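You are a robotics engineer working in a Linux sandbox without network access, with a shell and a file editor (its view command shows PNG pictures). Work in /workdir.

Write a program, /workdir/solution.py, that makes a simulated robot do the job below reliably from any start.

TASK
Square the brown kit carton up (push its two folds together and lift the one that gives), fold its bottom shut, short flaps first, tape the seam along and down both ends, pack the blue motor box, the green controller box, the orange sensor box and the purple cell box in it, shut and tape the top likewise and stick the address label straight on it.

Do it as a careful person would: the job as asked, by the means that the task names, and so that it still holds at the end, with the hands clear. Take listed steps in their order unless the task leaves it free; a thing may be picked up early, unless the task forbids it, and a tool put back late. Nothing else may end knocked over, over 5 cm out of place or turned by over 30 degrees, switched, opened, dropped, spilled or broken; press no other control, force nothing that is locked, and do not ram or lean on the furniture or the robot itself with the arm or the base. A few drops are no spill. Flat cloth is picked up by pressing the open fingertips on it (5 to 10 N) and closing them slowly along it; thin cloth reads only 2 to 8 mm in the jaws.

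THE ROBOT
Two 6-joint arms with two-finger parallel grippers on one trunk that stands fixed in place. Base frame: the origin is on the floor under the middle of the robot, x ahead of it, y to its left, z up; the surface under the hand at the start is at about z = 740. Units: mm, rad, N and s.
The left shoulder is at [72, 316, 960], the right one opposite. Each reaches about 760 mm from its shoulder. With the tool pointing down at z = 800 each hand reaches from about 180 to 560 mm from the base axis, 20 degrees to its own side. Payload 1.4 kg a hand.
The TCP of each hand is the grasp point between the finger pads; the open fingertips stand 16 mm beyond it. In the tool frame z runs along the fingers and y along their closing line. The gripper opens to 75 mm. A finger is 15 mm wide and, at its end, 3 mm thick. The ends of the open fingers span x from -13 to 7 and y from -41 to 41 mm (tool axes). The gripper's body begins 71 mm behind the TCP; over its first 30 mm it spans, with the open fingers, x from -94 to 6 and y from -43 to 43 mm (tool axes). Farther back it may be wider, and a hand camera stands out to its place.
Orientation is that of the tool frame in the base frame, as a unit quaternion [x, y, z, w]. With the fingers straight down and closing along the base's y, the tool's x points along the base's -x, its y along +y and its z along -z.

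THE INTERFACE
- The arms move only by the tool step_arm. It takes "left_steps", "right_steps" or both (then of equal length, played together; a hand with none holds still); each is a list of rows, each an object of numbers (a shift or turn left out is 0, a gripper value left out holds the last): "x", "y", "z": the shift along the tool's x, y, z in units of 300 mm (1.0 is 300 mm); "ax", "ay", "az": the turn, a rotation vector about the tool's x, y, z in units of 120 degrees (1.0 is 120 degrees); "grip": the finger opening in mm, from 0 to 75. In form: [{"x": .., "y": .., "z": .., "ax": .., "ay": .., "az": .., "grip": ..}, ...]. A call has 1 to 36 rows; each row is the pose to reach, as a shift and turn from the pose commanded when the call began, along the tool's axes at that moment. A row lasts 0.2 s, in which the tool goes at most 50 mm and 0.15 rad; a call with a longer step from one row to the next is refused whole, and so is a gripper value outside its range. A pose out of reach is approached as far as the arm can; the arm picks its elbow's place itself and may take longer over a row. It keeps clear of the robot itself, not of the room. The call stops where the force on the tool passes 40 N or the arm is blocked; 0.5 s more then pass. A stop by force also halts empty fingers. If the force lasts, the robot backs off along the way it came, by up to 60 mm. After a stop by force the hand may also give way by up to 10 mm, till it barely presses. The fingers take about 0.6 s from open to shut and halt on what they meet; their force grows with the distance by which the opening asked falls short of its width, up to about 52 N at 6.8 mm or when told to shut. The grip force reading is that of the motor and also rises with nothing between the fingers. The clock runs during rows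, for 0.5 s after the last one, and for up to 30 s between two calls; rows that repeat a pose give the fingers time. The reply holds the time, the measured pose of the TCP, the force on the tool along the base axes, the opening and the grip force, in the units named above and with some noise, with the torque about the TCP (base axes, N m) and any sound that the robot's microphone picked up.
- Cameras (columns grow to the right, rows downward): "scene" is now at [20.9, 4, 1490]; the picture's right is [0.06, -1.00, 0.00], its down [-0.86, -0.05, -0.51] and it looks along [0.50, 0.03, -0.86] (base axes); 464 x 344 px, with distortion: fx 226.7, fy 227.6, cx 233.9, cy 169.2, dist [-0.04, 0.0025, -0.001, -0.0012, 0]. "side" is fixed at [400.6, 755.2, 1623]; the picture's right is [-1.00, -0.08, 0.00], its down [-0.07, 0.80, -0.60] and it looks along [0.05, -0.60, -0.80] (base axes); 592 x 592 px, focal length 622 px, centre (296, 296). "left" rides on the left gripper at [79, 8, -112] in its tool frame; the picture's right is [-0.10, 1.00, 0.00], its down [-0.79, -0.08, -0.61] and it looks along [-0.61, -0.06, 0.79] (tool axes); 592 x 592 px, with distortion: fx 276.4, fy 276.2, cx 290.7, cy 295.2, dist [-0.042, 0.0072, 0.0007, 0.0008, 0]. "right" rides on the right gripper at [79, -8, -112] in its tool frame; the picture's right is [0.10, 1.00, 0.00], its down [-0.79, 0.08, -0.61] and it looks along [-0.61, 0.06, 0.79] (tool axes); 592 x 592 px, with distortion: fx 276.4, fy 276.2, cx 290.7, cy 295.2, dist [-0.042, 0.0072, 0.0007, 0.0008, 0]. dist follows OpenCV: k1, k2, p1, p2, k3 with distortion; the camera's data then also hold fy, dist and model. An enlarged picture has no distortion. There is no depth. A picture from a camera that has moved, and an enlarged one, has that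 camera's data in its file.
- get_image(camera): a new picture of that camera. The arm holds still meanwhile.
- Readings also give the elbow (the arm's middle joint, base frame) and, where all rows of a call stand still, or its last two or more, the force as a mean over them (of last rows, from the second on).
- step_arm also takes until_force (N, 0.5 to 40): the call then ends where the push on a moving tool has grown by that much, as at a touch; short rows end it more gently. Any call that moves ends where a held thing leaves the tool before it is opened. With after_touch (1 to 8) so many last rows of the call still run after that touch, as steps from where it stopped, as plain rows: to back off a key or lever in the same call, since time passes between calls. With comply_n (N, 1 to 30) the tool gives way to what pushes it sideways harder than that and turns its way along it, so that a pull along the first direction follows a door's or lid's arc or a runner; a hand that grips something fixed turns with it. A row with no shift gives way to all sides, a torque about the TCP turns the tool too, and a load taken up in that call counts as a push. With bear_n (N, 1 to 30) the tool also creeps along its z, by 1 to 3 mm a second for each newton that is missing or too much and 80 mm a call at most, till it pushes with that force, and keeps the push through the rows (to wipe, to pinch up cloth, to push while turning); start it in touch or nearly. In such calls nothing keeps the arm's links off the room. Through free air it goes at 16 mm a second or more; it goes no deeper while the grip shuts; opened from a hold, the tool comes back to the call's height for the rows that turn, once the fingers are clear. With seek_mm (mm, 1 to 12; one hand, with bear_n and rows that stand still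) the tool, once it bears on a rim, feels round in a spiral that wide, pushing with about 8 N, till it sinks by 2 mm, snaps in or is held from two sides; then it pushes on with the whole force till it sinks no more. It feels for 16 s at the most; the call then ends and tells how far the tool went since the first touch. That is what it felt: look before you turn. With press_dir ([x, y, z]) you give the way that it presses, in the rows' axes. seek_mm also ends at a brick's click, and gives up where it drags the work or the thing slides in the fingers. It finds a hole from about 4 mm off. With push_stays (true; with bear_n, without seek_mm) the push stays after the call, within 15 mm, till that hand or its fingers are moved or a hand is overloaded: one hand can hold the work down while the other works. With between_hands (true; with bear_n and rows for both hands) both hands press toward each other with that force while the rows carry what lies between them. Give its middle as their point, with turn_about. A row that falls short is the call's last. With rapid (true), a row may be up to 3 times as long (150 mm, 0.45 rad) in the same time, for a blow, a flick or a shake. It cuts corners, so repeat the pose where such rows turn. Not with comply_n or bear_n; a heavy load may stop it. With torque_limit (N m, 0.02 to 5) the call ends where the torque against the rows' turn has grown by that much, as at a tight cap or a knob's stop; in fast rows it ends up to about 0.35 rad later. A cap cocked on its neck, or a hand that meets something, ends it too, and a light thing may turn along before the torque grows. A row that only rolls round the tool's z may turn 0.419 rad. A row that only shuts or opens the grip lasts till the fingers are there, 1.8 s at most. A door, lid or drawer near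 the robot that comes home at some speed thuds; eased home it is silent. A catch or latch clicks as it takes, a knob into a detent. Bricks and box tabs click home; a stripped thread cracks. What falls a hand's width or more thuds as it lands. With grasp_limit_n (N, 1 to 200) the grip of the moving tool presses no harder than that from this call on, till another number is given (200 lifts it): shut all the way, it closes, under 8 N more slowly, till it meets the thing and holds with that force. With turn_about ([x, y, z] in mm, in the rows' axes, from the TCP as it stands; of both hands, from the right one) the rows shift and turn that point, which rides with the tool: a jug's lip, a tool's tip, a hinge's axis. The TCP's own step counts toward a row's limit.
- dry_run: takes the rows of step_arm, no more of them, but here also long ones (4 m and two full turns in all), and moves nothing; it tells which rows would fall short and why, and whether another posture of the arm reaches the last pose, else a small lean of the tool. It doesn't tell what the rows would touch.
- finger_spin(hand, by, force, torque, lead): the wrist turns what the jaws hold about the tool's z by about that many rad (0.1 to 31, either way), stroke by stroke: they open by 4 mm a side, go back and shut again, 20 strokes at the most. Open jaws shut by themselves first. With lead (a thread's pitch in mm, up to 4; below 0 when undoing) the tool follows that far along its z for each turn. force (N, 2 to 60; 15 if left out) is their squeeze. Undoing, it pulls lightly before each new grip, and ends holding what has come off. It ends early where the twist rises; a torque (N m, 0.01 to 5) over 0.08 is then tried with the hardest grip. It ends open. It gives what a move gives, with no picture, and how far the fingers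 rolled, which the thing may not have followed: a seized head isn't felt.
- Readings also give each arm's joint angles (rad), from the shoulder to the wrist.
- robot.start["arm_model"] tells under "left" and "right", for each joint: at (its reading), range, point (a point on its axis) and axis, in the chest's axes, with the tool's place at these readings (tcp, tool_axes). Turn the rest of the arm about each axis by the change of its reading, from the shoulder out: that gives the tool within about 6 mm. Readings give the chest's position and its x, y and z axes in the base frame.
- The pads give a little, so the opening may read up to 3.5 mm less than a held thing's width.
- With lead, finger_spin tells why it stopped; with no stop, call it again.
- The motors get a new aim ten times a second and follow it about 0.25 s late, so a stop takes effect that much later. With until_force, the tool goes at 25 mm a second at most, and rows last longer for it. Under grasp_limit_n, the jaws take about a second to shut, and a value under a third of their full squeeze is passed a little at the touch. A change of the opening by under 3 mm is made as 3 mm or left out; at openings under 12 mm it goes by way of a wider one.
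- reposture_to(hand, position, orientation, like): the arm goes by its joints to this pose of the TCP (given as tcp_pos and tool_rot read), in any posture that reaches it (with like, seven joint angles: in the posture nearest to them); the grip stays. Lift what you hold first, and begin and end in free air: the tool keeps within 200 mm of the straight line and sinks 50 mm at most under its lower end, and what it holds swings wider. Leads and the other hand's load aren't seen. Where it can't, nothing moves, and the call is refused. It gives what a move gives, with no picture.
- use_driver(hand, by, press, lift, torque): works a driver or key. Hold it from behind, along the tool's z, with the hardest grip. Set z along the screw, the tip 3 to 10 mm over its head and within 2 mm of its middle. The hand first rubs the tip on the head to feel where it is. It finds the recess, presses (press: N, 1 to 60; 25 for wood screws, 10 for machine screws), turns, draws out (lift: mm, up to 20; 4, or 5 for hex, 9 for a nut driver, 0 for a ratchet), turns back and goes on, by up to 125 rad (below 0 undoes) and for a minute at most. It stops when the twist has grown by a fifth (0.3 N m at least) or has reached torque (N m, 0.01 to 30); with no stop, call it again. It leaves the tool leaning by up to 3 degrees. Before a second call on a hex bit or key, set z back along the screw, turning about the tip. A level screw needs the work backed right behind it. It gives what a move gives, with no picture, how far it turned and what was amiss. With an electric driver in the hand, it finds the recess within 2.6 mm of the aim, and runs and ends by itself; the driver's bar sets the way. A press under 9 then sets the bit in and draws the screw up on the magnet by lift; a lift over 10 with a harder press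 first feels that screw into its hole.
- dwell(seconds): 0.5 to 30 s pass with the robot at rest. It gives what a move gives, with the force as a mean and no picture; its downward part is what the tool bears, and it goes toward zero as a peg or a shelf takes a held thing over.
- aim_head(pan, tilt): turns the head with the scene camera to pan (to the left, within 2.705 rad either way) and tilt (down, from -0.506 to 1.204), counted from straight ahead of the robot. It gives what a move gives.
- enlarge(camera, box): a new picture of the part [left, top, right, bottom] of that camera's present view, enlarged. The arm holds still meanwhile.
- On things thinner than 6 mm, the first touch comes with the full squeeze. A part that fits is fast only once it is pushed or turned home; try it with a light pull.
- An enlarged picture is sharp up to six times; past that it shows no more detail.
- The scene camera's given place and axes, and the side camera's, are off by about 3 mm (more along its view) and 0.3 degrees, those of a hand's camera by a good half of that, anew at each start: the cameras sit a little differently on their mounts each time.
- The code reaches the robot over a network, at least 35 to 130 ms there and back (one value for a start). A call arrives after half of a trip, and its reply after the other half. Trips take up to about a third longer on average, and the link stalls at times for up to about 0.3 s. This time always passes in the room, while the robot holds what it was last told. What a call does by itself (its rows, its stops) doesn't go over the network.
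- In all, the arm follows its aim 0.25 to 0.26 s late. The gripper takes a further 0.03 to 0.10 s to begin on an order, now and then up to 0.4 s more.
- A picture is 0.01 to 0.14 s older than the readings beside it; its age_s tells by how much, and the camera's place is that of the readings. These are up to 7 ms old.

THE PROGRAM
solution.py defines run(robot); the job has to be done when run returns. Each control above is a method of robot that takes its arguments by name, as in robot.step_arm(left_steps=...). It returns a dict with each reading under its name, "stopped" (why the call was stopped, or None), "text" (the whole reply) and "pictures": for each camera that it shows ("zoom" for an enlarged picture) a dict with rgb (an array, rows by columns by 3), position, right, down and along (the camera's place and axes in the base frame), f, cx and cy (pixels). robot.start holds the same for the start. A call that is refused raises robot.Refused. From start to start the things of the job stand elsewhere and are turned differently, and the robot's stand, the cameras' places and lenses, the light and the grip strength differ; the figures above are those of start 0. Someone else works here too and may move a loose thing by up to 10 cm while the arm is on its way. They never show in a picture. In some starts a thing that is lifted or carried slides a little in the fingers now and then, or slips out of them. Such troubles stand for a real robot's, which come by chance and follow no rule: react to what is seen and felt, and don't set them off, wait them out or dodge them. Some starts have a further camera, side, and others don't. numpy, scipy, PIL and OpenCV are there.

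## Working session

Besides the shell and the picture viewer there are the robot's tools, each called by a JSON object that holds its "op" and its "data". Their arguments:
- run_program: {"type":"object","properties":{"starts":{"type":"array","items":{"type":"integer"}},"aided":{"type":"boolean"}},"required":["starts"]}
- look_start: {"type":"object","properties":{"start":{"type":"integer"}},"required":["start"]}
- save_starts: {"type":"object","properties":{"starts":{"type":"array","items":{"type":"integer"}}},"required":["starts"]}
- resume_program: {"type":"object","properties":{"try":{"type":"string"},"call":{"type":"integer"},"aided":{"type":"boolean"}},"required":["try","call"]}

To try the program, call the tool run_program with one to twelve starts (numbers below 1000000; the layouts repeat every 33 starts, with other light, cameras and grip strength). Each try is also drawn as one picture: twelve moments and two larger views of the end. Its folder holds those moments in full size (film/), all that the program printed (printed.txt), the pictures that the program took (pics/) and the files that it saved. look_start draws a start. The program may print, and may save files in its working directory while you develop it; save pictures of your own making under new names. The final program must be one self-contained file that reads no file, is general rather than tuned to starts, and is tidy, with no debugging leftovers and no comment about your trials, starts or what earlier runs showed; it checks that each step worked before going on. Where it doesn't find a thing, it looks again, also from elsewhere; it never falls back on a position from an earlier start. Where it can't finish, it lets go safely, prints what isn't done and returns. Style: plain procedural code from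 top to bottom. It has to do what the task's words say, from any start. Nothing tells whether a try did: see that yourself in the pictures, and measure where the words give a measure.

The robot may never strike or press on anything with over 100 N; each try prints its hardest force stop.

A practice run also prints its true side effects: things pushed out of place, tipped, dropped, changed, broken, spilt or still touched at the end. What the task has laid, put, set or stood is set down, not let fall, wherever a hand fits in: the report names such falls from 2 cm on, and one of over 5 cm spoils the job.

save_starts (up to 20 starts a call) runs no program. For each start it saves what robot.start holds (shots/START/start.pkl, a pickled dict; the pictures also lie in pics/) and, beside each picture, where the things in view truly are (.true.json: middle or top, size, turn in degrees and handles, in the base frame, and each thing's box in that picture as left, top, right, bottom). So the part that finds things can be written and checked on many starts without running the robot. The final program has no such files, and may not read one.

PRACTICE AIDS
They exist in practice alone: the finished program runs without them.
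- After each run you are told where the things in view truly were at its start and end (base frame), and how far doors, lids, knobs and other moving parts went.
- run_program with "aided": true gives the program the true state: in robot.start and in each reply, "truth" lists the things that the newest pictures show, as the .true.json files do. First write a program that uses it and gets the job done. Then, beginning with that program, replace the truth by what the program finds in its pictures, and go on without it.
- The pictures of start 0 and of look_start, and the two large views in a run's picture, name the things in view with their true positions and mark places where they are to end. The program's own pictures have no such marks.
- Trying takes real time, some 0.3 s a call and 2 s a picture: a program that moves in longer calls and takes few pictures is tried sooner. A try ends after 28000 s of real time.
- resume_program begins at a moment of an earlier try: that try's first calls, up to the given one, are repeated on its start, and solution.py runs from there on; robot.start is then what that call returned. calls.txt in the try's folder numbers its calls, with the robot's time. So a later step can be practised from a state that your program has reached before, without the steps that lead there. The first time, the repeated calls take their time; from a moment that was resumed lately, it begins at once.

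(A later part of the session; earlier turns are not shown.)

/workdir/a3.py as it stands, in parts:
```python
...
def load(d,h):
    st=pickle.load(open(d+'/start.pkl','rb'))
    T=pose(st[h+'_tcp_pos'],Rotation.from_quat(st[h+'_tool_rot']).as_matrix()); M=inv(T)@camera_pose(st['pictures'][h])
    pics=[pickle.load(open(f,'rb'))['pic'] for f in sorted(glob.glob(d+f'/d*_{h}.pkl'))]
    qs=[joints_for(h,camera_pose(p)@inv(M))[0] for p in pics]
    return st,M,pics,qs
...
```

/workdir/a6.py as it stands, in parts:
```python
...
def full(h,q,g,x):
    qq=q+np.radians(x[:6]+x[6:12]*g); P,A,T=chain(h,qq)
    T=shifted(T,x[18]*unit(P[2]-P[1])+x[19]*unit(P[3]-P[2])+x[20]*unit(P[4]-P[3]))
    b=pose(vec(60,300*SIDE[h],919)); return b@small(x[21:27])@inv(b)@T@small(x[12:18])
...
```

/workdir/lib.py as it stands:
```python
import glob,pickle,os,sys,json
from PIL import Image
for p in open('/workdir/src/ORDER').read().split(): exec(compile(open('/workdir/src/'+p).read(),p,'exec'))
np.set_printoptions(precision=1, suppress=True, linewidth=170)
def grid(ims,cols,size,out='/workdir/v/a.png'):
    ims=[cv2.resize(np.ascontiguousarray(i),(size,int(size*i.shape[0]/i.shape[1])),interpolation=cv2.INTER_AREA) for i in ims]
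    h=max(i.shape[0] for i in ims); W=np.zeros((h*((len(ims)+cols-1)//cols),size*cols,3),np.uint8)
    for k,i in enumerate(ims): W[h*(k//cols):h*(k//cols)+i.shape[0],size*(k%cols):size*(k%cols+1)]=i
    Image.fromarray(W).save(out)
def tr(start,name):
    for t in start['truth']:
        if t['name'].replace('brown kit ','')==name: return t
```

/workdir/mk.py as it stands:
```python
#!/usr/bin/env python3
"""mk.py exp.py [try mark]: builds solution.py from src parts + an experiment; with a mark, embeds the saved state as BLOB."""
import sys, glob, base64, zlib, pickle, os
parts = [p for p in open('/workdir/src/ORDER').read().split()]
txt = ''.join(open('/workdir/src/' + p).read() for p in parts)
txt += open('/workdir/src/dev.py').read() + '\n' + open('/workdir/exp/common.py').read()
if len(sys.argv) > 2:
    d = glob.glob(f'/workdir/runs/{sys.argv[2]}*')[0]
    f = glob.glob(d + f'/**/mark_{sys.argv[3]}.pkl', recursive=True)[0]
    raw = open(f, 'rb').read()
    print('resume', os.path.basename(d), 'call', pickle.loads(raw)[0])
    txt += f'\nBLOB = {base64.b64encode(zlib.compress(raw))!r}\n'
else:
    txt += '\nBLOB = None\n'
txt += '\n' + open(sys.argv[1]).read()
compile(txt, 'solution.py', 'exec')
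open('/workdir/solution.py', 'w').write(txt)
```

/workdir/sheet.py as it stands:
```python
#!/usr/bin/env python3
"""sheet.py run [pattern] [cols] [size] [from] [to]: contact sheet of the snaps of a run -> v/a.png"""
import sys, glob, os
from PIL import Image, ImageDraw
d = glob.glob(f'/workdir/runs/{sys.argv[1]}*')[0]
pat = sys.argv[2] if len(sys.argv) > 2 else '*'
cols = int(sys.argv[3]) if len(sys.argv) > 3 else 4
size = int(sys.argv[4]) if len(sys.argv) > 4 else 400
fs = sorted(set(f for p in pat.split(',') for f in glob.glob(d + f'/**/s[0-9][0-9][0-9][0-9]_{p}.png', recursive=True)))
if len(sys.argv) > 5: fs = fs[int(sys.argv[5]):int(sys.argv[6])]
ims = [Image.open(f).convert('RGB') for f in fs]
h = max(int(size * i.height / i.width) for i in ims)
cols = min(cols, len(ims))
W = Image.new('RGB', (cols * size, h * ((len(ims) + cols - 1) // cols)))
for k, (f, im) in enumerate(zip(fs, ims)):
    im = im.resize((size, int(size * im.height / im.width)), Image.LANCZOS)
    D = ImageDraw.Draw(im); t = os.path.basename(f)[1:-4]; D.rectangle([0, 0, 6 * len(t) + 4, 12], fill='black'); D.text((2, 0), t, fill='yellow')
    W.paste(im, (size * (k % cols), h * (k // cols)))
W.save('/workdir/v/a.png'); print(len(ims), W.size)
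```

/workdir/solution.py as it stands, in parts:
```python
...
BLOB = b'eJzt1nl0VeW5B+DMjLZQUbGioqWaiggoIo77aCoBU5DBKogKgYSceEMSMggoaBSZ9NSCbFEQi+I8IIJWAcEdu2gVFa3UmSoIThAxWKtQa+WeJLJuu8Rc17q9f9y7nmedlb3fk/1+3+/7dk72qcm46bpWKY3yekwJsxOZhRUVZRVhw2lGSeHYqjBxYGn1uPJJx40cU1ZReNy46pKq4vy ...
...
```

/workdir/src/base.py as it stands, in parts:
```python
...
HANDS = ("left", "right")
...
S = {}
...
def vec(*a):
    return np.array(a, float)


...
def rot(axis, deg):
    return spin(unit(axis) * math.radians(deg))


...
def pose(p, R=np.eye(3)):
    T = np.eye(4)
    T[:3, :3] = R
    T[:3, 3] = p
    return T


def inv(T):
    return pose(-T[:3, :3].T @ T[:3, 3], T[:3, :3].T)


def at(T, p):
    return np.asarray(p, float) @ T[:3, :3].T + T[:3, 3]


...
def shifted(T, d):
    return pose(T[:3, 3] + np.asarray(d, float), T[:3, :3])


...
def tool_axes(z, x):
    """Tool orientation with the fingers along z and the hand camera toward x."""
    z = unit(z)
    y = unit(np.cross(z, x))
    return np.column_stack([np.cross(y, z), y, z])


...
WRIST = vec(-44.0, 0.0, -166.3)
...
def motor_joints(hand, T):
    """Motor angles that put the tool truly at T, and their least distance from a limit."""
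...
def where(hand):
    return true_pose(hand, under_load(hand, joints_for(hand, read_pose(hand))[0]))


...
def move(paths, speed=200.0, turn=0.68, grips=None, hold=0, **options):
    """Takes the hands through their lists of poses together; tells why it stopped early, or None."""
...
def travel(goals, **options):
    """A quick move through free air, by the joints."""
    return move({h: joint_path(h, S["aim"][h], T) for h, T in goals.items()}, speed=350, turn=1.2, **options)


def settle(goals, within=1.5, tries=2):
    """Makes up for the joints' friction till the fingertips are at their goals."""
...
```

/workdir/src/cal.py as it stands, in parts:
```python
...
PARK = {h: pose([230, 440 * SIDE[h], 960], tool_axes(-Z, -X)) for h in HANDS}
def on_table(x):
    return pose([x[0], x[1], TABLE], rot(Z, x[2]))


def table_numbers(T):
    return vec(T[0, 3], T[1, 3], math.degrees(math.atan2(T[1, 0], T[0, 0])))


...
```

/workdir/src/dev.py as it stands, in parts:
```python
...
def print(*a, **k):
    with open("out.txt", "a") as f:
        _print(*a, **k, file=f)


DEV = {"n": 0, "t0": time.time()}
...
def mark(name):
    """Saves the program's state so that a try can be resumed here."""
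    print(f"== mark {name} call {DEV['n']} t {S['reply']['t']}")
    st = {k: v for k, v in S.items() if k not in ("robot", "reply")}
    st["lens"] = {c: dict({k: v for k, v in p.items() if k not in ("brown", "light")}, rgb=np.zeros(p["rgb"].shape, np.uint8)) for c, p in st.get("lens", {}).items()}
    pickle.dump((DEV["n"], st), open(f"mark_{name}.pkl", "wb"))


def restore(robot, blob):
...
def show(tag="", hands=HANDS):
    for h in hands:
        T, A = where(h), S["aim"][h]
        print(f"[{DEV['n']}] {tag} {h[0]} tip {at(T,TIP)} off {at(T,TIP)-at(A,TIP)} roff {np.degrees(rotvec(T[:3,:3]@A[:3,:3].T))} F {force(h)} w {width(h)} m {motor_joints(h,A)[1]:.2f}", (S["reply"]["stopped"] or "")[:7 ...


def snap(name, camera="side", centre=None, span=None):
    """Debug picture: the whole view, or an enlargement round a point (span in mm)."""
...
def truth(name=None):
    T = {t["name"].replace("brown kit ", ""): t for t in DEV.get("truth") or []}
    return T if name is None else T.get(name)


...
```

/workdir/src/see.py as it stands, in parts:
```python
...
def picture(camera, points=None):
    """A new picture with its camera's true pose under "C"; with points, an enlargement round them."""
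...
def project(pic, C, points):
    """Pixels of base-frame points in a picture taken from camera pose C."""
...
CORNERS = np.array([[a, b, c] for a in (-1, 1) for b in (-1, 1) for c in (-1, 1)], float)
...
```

View /workdir/v/a.png

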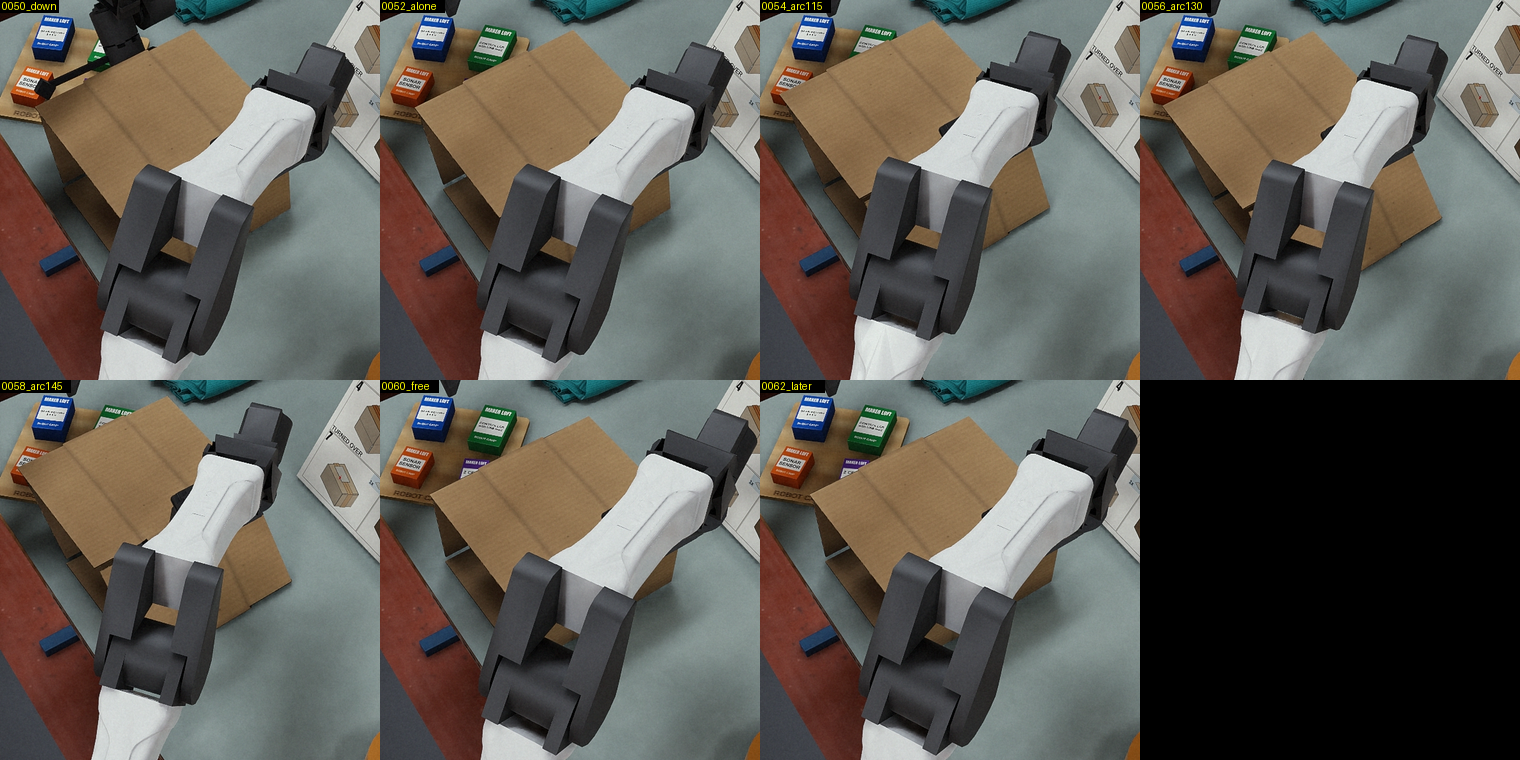

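```bash
cd /workdir && cat > a10.py <<'E'
exec(open('lib.py').read())
P={f.split('_')[-1][:-4]:pickle.load(open(f,'rb')) for f in glob.glob('runs/020_start45/p0*.pkl')}
G=pose([622,-341.5,769])
def box(c,h):
    pts=CORNERS*h+c; E=[(i,j) for i in range(8) for j in range(i) if np.abs(CORNERS[i]-CORNERS[j]).sum()==2]
    return [pts[[i,j]] for i,j in E]
def cyl(c,r,h):
    a=np.linspace(0,2*np.pi,40); return [np.column_stack([c[0]+r*np.cos(a),c[1]+r*np.sin(a),np.full(40,z)]) for z in (-h,h)]
lines=box(vec(-232,33.5,0),vec(63,10,16))+cyl((0,0),12,25)+cyl((-107,58.5),54.5,25)+[np.array([[-12,26,-25],[-12,26,25.]])]
ims=[]
for n in ('g1','g4','g6','scene'):
    p=P[n]; im=cv2.resize(np.ascontiguousarray(p['rgb']),None,fx=2,fy=2,interpolation=cv2.INTER_CUBIC)
    for l in lines:
        px=project(p,p['C'],at(G,l))*2+0.5
        cv2.polylines(im,[np.int32(px*8)],False,(0,255,0),1,cv2.LINE_AA,3)
    ims.append(im)
grid(ims,2,760)
E
python3 a10.py
```

```text
(no output)
```

View /workdir/v/a.png

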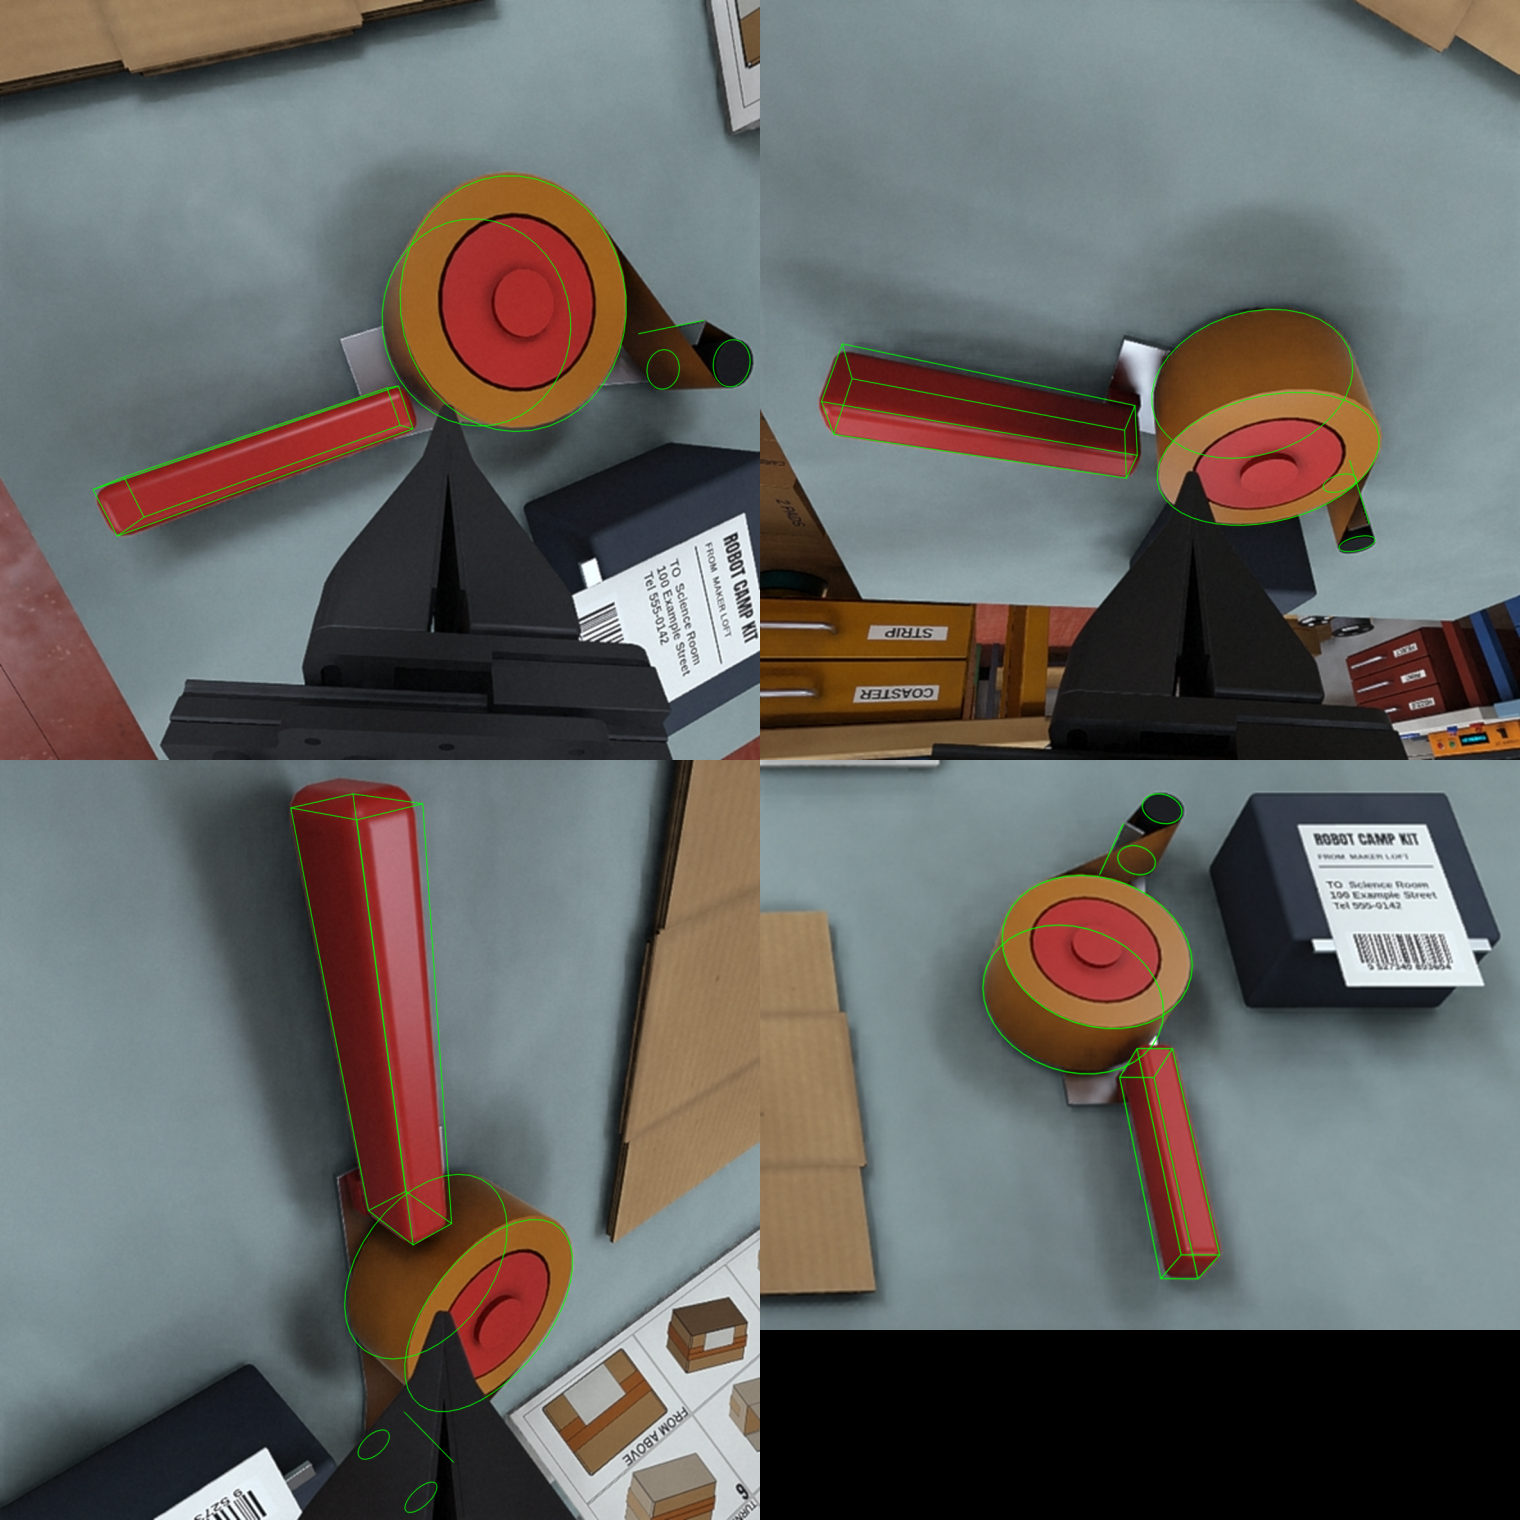

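```bash
cd /workdir && cat > a11.py <<'E'
exec(open('lib.py').read())
S['error']={h:np.zeros(12) for h in HANDS}
A=pickle.load(open('v/all.pkl','rb'))
def grasp(b,x=-200): 
    b=math.radians(b); return pose([x,33.5,-4],tool_axes(vec(math.sin(b),0,-math.cos(b)),-X))
def T_(a,n):
    L=a if isinstance(a,list) else list(a.values())
    return [t for t in L if t['name']==n][0]
for b in (0,15,25,35,45):
    ms=[]
    for k,a in A.items():
        g=T_(a,'red tape gun'); G=pose(g['centre'],rot(Z,g['yaw']))@pose([141.5,-50.5,0])
        T=G@grasp(b); q,m=motor_joints('right',T); ms.append((m,motor_joints('right',shifted(T,60*Z))[1],at(T,WRIST)[0],at(T,[79,0,-112])[0],T[0,3]))
    ms=np.array(ms); print(b,'min margin',ms[:,0].min().round(2),ms[:,1].min().round(2),'wrist x',ms[:,2].min(),'cam x',ms[:,3].min(),'tcp',ms[:,4].min(),ms[:,4].max())
def gun(p,s,psi):
    a=math.radians(psi); x=-(math.cos(a)*Z+math.sin(a)*s); z=np.cross(Z,s); return pose(p,np.column_stack([x,np.cross(z,x),z]))
for b in (0,15,25,35):
  for ang in (180,165,150,135):
    s=rot(Z,ang)@X; out=[]
    for xc in (360,400,440,480):
      for yc in (-60,0,60,120):
        m=9
        for top in (845,921):
            c=vec(xc,yc,top)
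            for d,h,psi in ((-140,-60,-10),(-125,12,0),(0,12,15),(113,12,25),(126,-50,40),(126,-70,55),(170,30,40)):
                m=min(m,motor_joints('right',gun(c+d*s+h*Z,s,psi)@grasp(b))[1])
        out.append(m)
    print(b,ang,' | '.join(' '.join(f'{v:5.2f}' for v in r) for r in np.array(out).reshape(4,4)))
E
python3 a11.py
```

```text
Traceback (most recent call last):
  File "/workdir/a11.py", line 12, in <module>
    g=T_(a,'red tape gun'); G=pose(g['centre'],rot(Z,g['yaw']))@pose([141.5,-50.5,0])
  File "/workdir/a11.py", line 8, in T_
    return [t for t in L if t['name']==n][0]
           ~~~~~~~~~~~~~~~~~~~~~~~~~~~~~~^^^
IndexError: list index out of range
```

```bash
cd /workdir && sed -i "s/g=T_(a,'red tape gun'); G=/g=T_(a,'red tape gun')\n        if g is None: continue\n        G=/; s/return \[t for t in L if t\['name'\]==n\]\[0\]/return ([t for t in L if t['name']==n]+[None])[0]/" a11.py && python3 a11.py; python3 -c "
import pickle
A=pickle.load(open('v/all.pkl','rb'))
for k,a in A.items():
    L=a if isinstance(a,list) else list(a.values()); d={t['name']:t for t in L}
    f=lambda n: (*[int(v) for v in d[n]['centre'][:2]],int(d[n]['yaw'])) if n in d else None
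    print(k,f('brown kit carton'),f('order board'),f('red tape gun'),f('label feeder'))
"
```

```text
0 min margin 0.35 0.29 wrist x 345.53630196331335 cam x 223.45312531143074 tcp 301.8642712910952 496.20425778834306
15 min margin 0.54 0.63 wrist x 301.3274320165165 cam x 197.35325743536032 tcp 301.8642712910952 496.20425778834306
25 min margin 0.38 0.47 wrist x 271.68702286176205 cam x 183.81920861720124 tcp 301.8642712910952 496.20425778834306
35 min margin 0.22 0.32 wrist x 242.96353413010837 cam x 173.87189929470455 tcp 301.8642712910952 496.20425778834306
45 min margin 0.08 0.17 wrist x 216.02971449188016 cam x 167.81357342805288 tcp 301.8642712910952 496.20425778834306
0 180 -1.79 -1.10 -1.08 -1.08 | -1.36 -1.08 -1.08 -1.08 | -1.08 -1.08 -1.08 -1.08 | -1.08 -1.08 -1.08 -1.08
0 165 -1.16 -1.08 -1.08 -1.08 | -1.08 -1.08 -1.08 -1.08 | -1.08 -1.08 -1.08 -1.08 | -1.08 -1.08 -1.08 -1.08
0 150 -1.08 -1.08 -1.08 -1.08 | -1.08 -1.08 -1.08 -1.08 | -1.08 -1.08 -1.08 -1.08 | -1.08 -1.08 -1.08 -1.08
0 135 -1.08 -1.08 -1.08 -1.08 | -1.08 -1.08 -1.08 -1.08 | -1.08 -1.08 -1.08 -1.08 | -1.08 -1.08 -1.08 -1.08
15 180 -2.31 -0.91 -0.60 -0.74 | -1.80 -0.70 -0.56 -0.70 | -0.87 -0.47 -0.52 -0.67 | -0.66 -0.58 -0.58 -0.66
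15 165 -0.68 -0.72 -0.84 -0.93 | -0.67 -0.70 -0.82 -0.91 | -0.54 -0.68 -0.80 -0.89 | -0.49 -0.67 -0.79 -0.87
15 150 -0.78 -0.91 -1.00 -1.06 | -0.78 -0.90 -0.98 -1.04 | -0.79 -0.89 -0.97 -1.03 | -0.79 -0.89 -0.96 -1.02
15 135 -0.95 -1.04 -1.06 -1.03 | -0.95 -1.03 -1.07 -1.02 | -0.96 -1.03 -1.08 -1.03 | -0.96 -1.03 -1.08 -1.04
25 180 -1.25 -0.41 -0.47 -0.51 | -1.02 -0.33 -0.40 -0.46 | -0.78 -0.55 -0.56 -0.63 | -0.84 -0.81 -0.82 -0.88
25 165 -0.61 -0.62 -0.66 -0.73 | -0.49 -0.56 -0.61 -0.70 | -0.42 -0.51 -0.56 -0.67 | -0.37 -0.46 -0.53 -0.65
25 150 -0.77 -0.80 -0.82 -0.92 | -0.69 -0.74 -0.81 -0.90 | -0.63 -0.68 -0.79 -0.88 | -0.59 -0.67 -0.77 -0.86
25 135 -0.96 -0.98 -1.00 -1.08 | -0.87 -0.91 -0.98 -1.06 | -0.81 -0.88 -0.97 -1.04 | -0.77 -0.87 -0.96 -1.03
35 180 -0.55 -0.52 -0.51 -0.51 | -0.47 -0.47 -0.51 -0.60 | -0.72 -0.72 -0.76 -0.84 | -0.97 -0.97 -1.01 -1.09
35 165 -0.81 -0.76 -0.73 -0.74 | -0.63 -0.63 -0.64 -0.67 | -0.50 -0.53 -0.57 -0.62 | -0.52 -0.49 -0.52 -0.58
35 150 -1.04 -0.99 -0.97 -0.95 | -0.86 -0.86 -0.86 -0.89 | -0.73 -0.75 -0.79 -0.82 | -0.62 -0.68 -0.73 -0.77
35 135 -1.04 -1.06 -1.08 -1.07 | -1.06 -1.05 -1.08 -1.05 | -0.96 -0.99 -1.01 -1.04 | -0.85 -0.90 -0.94 -0.98
0 (423, 109, -75) (404, 407, -89) None None
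1 None (434, 344, 158) (480, -248, -2) None
2 (495, 36, -98) None (475, -296, -1) None
3 (384, 60, -76) (382, 446, -175) (405, -287, -5) (435, -454, -71)
4 (506, 72, -85) None None None
5 (395, -30, -92) (307, 283, 79) None None
6 (445, 82, -88) None (417, -239, -3) None
7 (472, 32, -97) (438, 421, -172) (458, -295, -2) (506, -461, -71)
8 (411, 68, -81) (437, 372, -154) None None
9 (464, -26, -92) None None None
10 (335, 61, -103) (307, 324, 90) None None
11 (468, 58, -101) (470, 394, 54) None None
12 (479, 34, -90) (425, 425, -45) (476, -295, 0) (555, -450, -90)
13 (379, -16, -90) (364, 321, -112) (376, -345, 0) (455, -500, -90)
14 (416, 8, -70) None None None
15 (427, 20, -64) None None None
16 (478, 100, -96) (466, 377, 30) None None
17 (366, 82, -86) (405, 355, -142) None None
18 (487, -46, -69) (500, 276, 31) None None
19 (529, 34, -90) None (516, -289, -3) None
20 (313, -15, -66) (343, 273, 6) None None
21 (391, 0, -95) (336, 340, -174) (437, -341, -1) (454, -494, -88)
22 (489, 158, -87) None None None
23 (397, -29, -89) None None None
24 (530, 134, -87) (480, 396, 20) (533, -240, -3) None
25 (423, 50, -84) (399, 387, -24) (431, -292, -2) (527, -441, -94)
26 (408, 129, -77) (388, 447, -143) None None
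27 (317, 89, -95) (314, 341, 82) None None
28 (467, -42, -108) (430, 323, -27) (482, -410, 2) (557, -558, -94)
29 (476, 46, -80) (448, 433, 86) (553, -290, 5) (565, -456, -76)
30 (429, 34, -90) (364, 361, -69) None None
31 (479, 84, -90) None (476, -245, 0) None
32 (369, 97, -94) (324, 388, 82) (362, -226, -7) None
```

```bash
cd /workdir && cat > a11.py <<'E'
exec(open('lib.py').read())
S['error']={h:np.zeros(12) for h in HANDS}
def grasp(b,x=-200,flip=False): 
    b=math.radians(b); return pose([x,33.5,-4],tool_axes(vec(math.sin(b),0,-math.cos(b)),X if flip else -X))
def gun(p,s,psi):
    a=math.radians(psi); x=-(math.cos(a)*Z+math.sin(a)*s); z=np.cross(Z,s); return pose(p,np.column_stack([x,np.cross(z,x),z]))
PATH=((-140,-60,0),(-125,12,0),(0,12,15),(113,12,25),(126,-50,40),(126,-70,50),(170,30,40))
for flip in (False,True):
 for b in ((20,30,40) if not flip else (0,20)):
  res=[]
  for ang in range(0,360,10):
    s=rot(Z,ang)@X
    for xc in (340,380,420,460,500):
      for yc in (-180,-120,-60,0,60,120):
        m=9
        for top in (845,921):
            c=vec(xc,yc,top)
            for d,h,psi in PATH:
                m=min(m,motor_joints('right',gun(c+d*s+h*Z,s,psi)@grasp(b,flip=flip))[1])
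                if m<-0.3: break
        res.append((round(m,2),ang,xc,yc))
  res.sort(reverse=True); print(flip,b,[(float(r[0]),*r[1:]) for r in res[:10]])
  m,ang,xc,yc=res[0]; s=rot(Z,ang)@X
  if b==30:
   for top in (845,921):
    for d,h,psi in PATH: print(np.degrees(motor_joints('right',gun(vec(xc,yc,top)+d*s+h*Z,s,psi)@grasp(b,flip=flip))[0]).round())
E
python3 a11.py
```

```text
False 20 [(-0.22, 160, 500, -180), (-0.29, 190, 380, 60), (-0.29, 190, 380, -60), (-0.29, 180, 420, -120), (-0.3, 180, 340, -60), (-0.3, 160, 460, -120), (-0.3, 150, 340, -180), (-0.31, 200, 340, 0), (-0.31, 190, 380, 120), (-0.31, 180, 460, 60)]
False 30 [(-0.3, 190, 380, 60), (-0.3, 190, 340, 60), (-0.3, 180, 380, 60), (-0.31, 170, 380, -120), (-0.31, 160, 500, -120), (-0.31, 160, 460, -180), (-0.31, 140, 500, -180), (-0.31, 80, 460, 120), (-0.31, 60, 460, -120), (-0.32, 200, 340, -60)]
[ 24.  74.  13.  68.  33. 116.]
[ 24.  67.  13.  75.  33. 117.]
[ 32.  12. 105.  20.  41. 123.]
[ 46. -19. 140.   2.  54. 130.]
[ 59. -19. 167. -34.  71. 128.]
[ 68.  -0. 177. -69.  82. 123.]
[ 71. -43. 156.  -1.  82. 133.]
[ 24.  67.  13.  76.  33. 116.]
[ 24.  60.  13.  82.  33. 117.]
[ 32.  11.  89.  37.  41. 123.]
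[ 46. -22. 124.  21.  54. 130.]
[ 59. -34. 153.  -6.  71. 128.]
[ 68. -35. 166. -23.  82. 123.]
[ 71. -43. 138.  17.  82. 133.]
False 40 [(-0.3, 170, 340, 60), (-0.3, 150, 420, -60), (-0.3, 140, 420, -120), (-0.31, 200, 340, -60), (-0.31, 190, 340, 60), (-0.31, 180, 380, -60), (-0.31, 180, 340, 60), (-0.31, 160, 380, -180), (-0.31, 150, 500, -60), (-0.31, 150, 460, -60)]
True 0 [(0.48, 140, 380, 120), (0.48, 130, 420, 60), (0.47, 140, 420, 120), (0.46, 140, 340, 120), (0.46, 130, 460, 60), (0.46, 120, 460, 0), (0.45, 140, 460, 120), (0.45, 130, 380, 60), (0.43, 120, 420, 0), (0.43, 110, 460, -60)]
True 20 [(0.58, 150, 340, 60), (0.58, 120, 460, -180), (0.56, 150, 340, 0), (0.55, 140, 380, 0), (0.55, 130, 420, -120), (0.54, 140, 380, -60), (0.54, 130, 460, -60), (0.54, 120, 460, -120), (0.53, 140, 420, -60), (0.53, 130, 420, -60)]
```

```bash
cd /workdir && cat >> exp/common.py <<'E'
OFF=vec(4.5,4.5,0)
def gun_truth():
    g=truth('red tape gun'); return pose(vec(*g['centre'])+OFF,rot(Z,g['yaw']))@pose([141.5,-50.5,0])
def grasp(b,x=-200,flip=False):
    b=math.radians(b); return pose([x,33.5,-4],tool_axes(vec(math.sin(b),0,-math.cos(b)),X if flip else -X))
def gun_at(p,s,psi):
    a=math.radians(psi); x=-(math.cos(a)*Z+math.sin(a)*s); z=np.cross(Z,s); return pose(p,np.column_stack([x,np.cross(z,x),z]))
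def gunlines():
    def box(c,h):
        pts=CORNERS*h+c; return [pts[[i,j]] for i in range(8) for j in range(i) if np.abs(CORNERS[i]-CORNERS[j]).sum()==2]
    def cyl(c,r,h):
        a=np.linspace(0,2*np.pi,40); return [np.column_stack([c[0]+r*np.cos(a),c[1]+r*np.sin(a),np.full(40,z)]) for z in (-h,h)]
    return box(vec(-234.5,33.5,0),vec(64.5,10,16.5))+cyl((0,0),12,25)+cyl((-107,58.5),54.5,25)+[np.array([[-12,26,-25],[-12,26,25.]])]
def overlay(name,p,lines):
    im=cv2.resize(np.ascontiguousarray(p['rgb'],np.uint8),None,fx=1.5,fy=1.5,interpolation=cv2.INTER_CUBIC)
    for l in lines: cv2.polylines(im,[np.int32((project(p,p['C'],l)*1.5+0.25)*8)],False,(0,255,0),1,cv2.LINE_AA,3)
    cv2.imwrite(f"s{DEV['n']:04d}_{name}.png",im[...,::-1]); pickle.dump(p,open(f"p{DEV['n']:04d}_{name}.pkl",'wb'))
def gunpic(name,G,cam='scene',pts=None):
    p=picture(cam,at(G,CORNERS*(175,85,30)+(-143,50,0)) if pts is None else pts); overlay(name,p,[at(G,l) for l in gunlines()]); return p
def grip(h,g,hold=0,**o): return move({},grips={h:g},hold=hold,**o)
E
cat > exp/g2.py <<'E'
def run(robot):
    restore(robot,BLOB)
    travel(PARK,grips={'right':50})
    G=pose([622,-341.5,769]); gunpic('home',G)
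    g1=grasp(0,-190); T=G@g1
    travel({'right':shifted(T,60*Z)}); move({'right':T},speed=100); settle({'right':T}); show('at',['right'])
    grip('right',0); show('shut',['right'])
    g1=inv(G)@where('right')
    centre=at(G,[-141.5,50.5,0])
    G2=pose(centre+vec(-40,60,0),rot(Z,62))@pose([107,-58.5,0])
    move({'right':shifted(G@g1,35*Z)},speed=100); show('lifted',['right']); gunpic('lifted',where('right')@inv(g1)); print(truth('red tape gun'))
    move({'right':[shifted(G2@g1,35*Z)]},speed=150); show('turned',['right'])
    move({'right':[shifted(G2@g1,2*Z)]},speed=60); show('down',['right'])
    G2=on_table(table_numbers(where('right')@inv(g1)))@pose([0,0,29])
    grip('right',50); move({'right':shifted(S['aim']['right'],60*Z)})
    g2=grasp(15,-200,True); T=G2@g2
    print(np.degrees(motor_joints('right',T)[0]))
    travel({'right':shifted(T,60*Z)}); gunpic('rest',G2); print(truth('red tape gun'))
    gunpic('resth',G2,'right')
    mark('rest')
    move({'right':T},speed=100); settle({'right':T}); show('at',['right'])
    grip('right',0); show('shut',['right'])
    g2=inv(G2)@where('right'); S['g2']=g2; S['G2']=G2
    move({'right':shifted(T,100*Z)},speed=100); show('lifted',['right'])
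    s=rot(Z,110)@X
    travel({'right':gun_at(vec(450,-80,940),s,10)@g2},hold=3); show('up',['right'])
    gunpic('up',where('right')@inv(g2)); print(truth('red tape gun')); snap('side')
    mark('held')
E
./mk.py exp/g2.py 021_start45 end
```

```text
resume 021_start45 call 62
```

{"op": "resume_program", "data": {"try": "021_start45", "call": 62, "aided": true}}

```text
start 45: the program ran to its end; ended at 105 s after 25 calls; force stops 0; side effects: camp gun is still touched; picture: runs/022_start45/film.png
truly, at the start (base frame, mm): brown kit carton middle [479.0, 34.0, 742.0], turned -90.0 degrees; blue motor box middle [431.0, 501.0, 762.0], turned -42.0 degrees; brown kit carton inside top [435.0, 34.0, 818.0], turned -90.0 degrees; green controller box middle [499.0, 429.0, 759.0], turned -49.0 degrees; orange sensor box middle [354.0, 425.0, 760.0], turned -51.0 degrees; purple cell box middle [424.0, 353.0, 759.0], turned -40.0 degrees; address label middle [529.0, -450.0, 815.0], turned -90.0 degrees; red tape gun middle [476.0, -295.0, 769.0], turned 0.0 degrees; label feeder middle [555.0, -450.0, 777.0], turned -90.0 degrees; brown kit carton right bottom flap middle [394.0, -151.0, 744.0], turned to -0.0 degrees (shut 90.0, open 0.0); order board middle [425.0, 425.0, 744.0], turned -45.0 degrees; brown kit carton back bottom flap middle [390.0, -116.0, 751.0], turned to 0.0 degrees (shut 90.0, open 0.0); brown kit carton right wall middle [479.0, -151.0, 744.0], turned to 2.0 degrees (shut 90.0, open 0.0); brown kit carton back wall middle [479.0, -116.0, 751.0], turned to 178.0 degrees (shut 90.0, open 0.0); brown kit carton back top flap middle [568.0, -116.0, 751.0], turned to 0.0 degrees (shut 90.0, open 0.0)
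truly, at the end (base frame, mm): brown kit carton middle [445.0, 144.0, 742.0], turned -88.0 degrees; blue motor box middle [431.0, 501.0, 762.0], turned -42.0 degrees; green controller box middle [499.0, 429.0, 759.0], turned -49.0 degrees; orange sensor box middle [354.0, 425.0, 760.0], turned -51.0 degrees; purple cell box middle [424.0, 353.0, 759.0], turned -40.0 degrees; address label middle [529.0, -450.0, 815.0], turned -90.0 degrees; red tape gun middle [444.0, -113.0, 1052.0], turned -100.0 degrees; brown kit carton left bottom flap middle [357.0, 250.0, 819.0], turned to 0.0 degrees (shut 90.0, open 0.0); order board middle [425.0, 425.0, 744.0], turned -45.0 degrees; brown kit carton back wall middle [445.0, 137.0, 895.0], turned to 92.8 degrees (shut 90.0, open 0.0); brown kit carton right wall middle [448.0, 29.0, 819.0], turned to 87.2 degrees (shut 90.0, open 0.0); brown kit carton left wall middle [442.0, 252.0, 819.0], turned to 87.2 degrees (shut 90.0, open 0.0); brown kit carton back bottom flap middle [356.0, 134.0, 895.0], turned to 0.0 degrees (shut 90.0, open 0.0); brown kit carton right bottom flap middle [363.0, 26.0, 818.0], turned to -0.0 degrees (shut 90.0, open 0.0); brown kit carton back top flap middle [534.0, 139.0, 895.0], turned to 0.0 degrees (shut 90.0, open 0.0); brown kit carton right top flap middle [533.0, 31.0, 818.0], turned to -0.0 degrees (shut 90.0, open 0.0)
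truly, parts that move: brown kit carton right bottom flap turns from 90 (shut) to 0 (open) degrees: -0 at the start, -0 to -0 on the way, -0 at the end; brown kit carton back bottom flap turns from 90 (shut) to 0 (open) degrees: 0 at the start, 0 to 0 on the way, 0 at the end; brown kit carton right wall turns from 90 (shut) to 0 (open) degrees: 2 at the start, 2 to 135 on the way, 87.2 at the end; brown kit carton back wall turns from 90 (shut) to 0 (open) degrees: 178 at the start, 45 to 178 on the way, 92.8 at the end; brown kit carton back top flap turns from 90 (shut) to 0 (open) degrees: 0 at the start, 0 to 0 on the way, 0 at the end; brown kit carton left wall turns from 90 (shut) to 0 (open) degrees: 91.1 at the start, 87.2 to 135 on the way, 87.2 at the end; brown kit carton left bottom flap turns from 90 (shut) to 0 (open) degrees: -0 at the start, -0 to -0 on the way, 0 at the end; brown kit carton left top flap turns from 90 (shut) to 0 (open) degrees: 0 at the start, 0 to 4.2 on the way, 1.2 at the end
```

```bash
cd /workdir && cat runs/022_start45/out.txt; ./sheet.py 022 '*' 3 520
```

```text
[68] at r tip [ 436.9 -309.2  773.7] off [ 3.2 -2.2 40.6] roff [ 0.3 -0.6  0.1] F [-2.2 -2.3 17.6] w 50.1 m 0.72 
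[69] shut r tip [ 437.8 -305.   770.8] off [ 4.1  2.  37.7] roff [ 0.5 -0.6  0.3] F [ 0.  -0.9 15.5] w 21.9 m 0.72 
[70] lifted r tip [ 425.  -304.2  790.6] off [-12.8   0.9 -15.1] roff [0.  3.1 0.1] F [ 1.7 -0.4 -4.6] w 21.9 m 0.56 
{'name': 'red tape gun', 'centre': [465.0, -292.0, 789.0], 'size': [307.0, 125.0, 58.0], 'yaw': -1.0, 'tilt': 3, 'foot_top_z': [752.0, 826.0], 'handles': [[371.0, -309.0, 794.0]]}
[72] turned r tip [ 417.3 -312.8  794.7] off [ -6.4  -3.2 -11.1] roff [-0.9  2.  -0.5] F [ 4.6 -0.1 -5. ] w 21.9 m 0.63 
[73] down r tip [ 421.9 -312.1  770. ] off [-1.9 -2.5 -2.7] roff [-0.6  0.4 -0.4] F [-1.2  0.  -3.2] w 21.9 m 0.73 
[-17.8  36.3 116.6  28.   75.3  99.5]
{'name': 'red tape gun', 'centre': [423.0, -271.0, 769.0], 'size': [307.0, 125.0, 58.0], 'yaw': 60.0, 'tilt': 0, 'foot_top_z': [740.0, 798.0], 'handles': [[391.0, -361.0, 769.0]]}
== mark rest call 79 t 94.8
[81] at r tip [ 418.6 -326.3  748.9] off [ 2.8 -0.6  3. ] roff [-0.3 -0.4  0.1] F [0.1 0.1 0.1] w 49.9 m 0.30 
[82] shut r tip [ 417.4 -325.5  748.7] off [1.6 0.2 2.8] roff [ 0.1 -0.3  0.3] F [-2.3  1.3  1. ] w 21.9 m 0.30 
[83] lifted r tip [ 407.7 -331.6  832.8] off [ -9.8  -5.3 -16. ] roff [-2.   3.   0.1] F [-0.3 -0.4 -5.3] w 21.9 m 0.30 
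[85] up r tip [ 462.5  -74.9 1098.5] off [ -6.2  -2.6 -42.5] roff [-2.7  6.7  0.5] F [-0.4  0.  -3.9] w 21.9 m 1.00 
{'name': 'red tape gun', 'centre': [444.0, -113.0, 1052.0], 'size': [307.0, 125.0, 58.0], 'yaw': -100.0, 'tilt': 84, 'foot_top_z': [887.0, 1216.0], 'handles': [[441.0, -78.0, 1140.0]]}
== mark held call 87 t 104.6
6 (1560, 1040)
```

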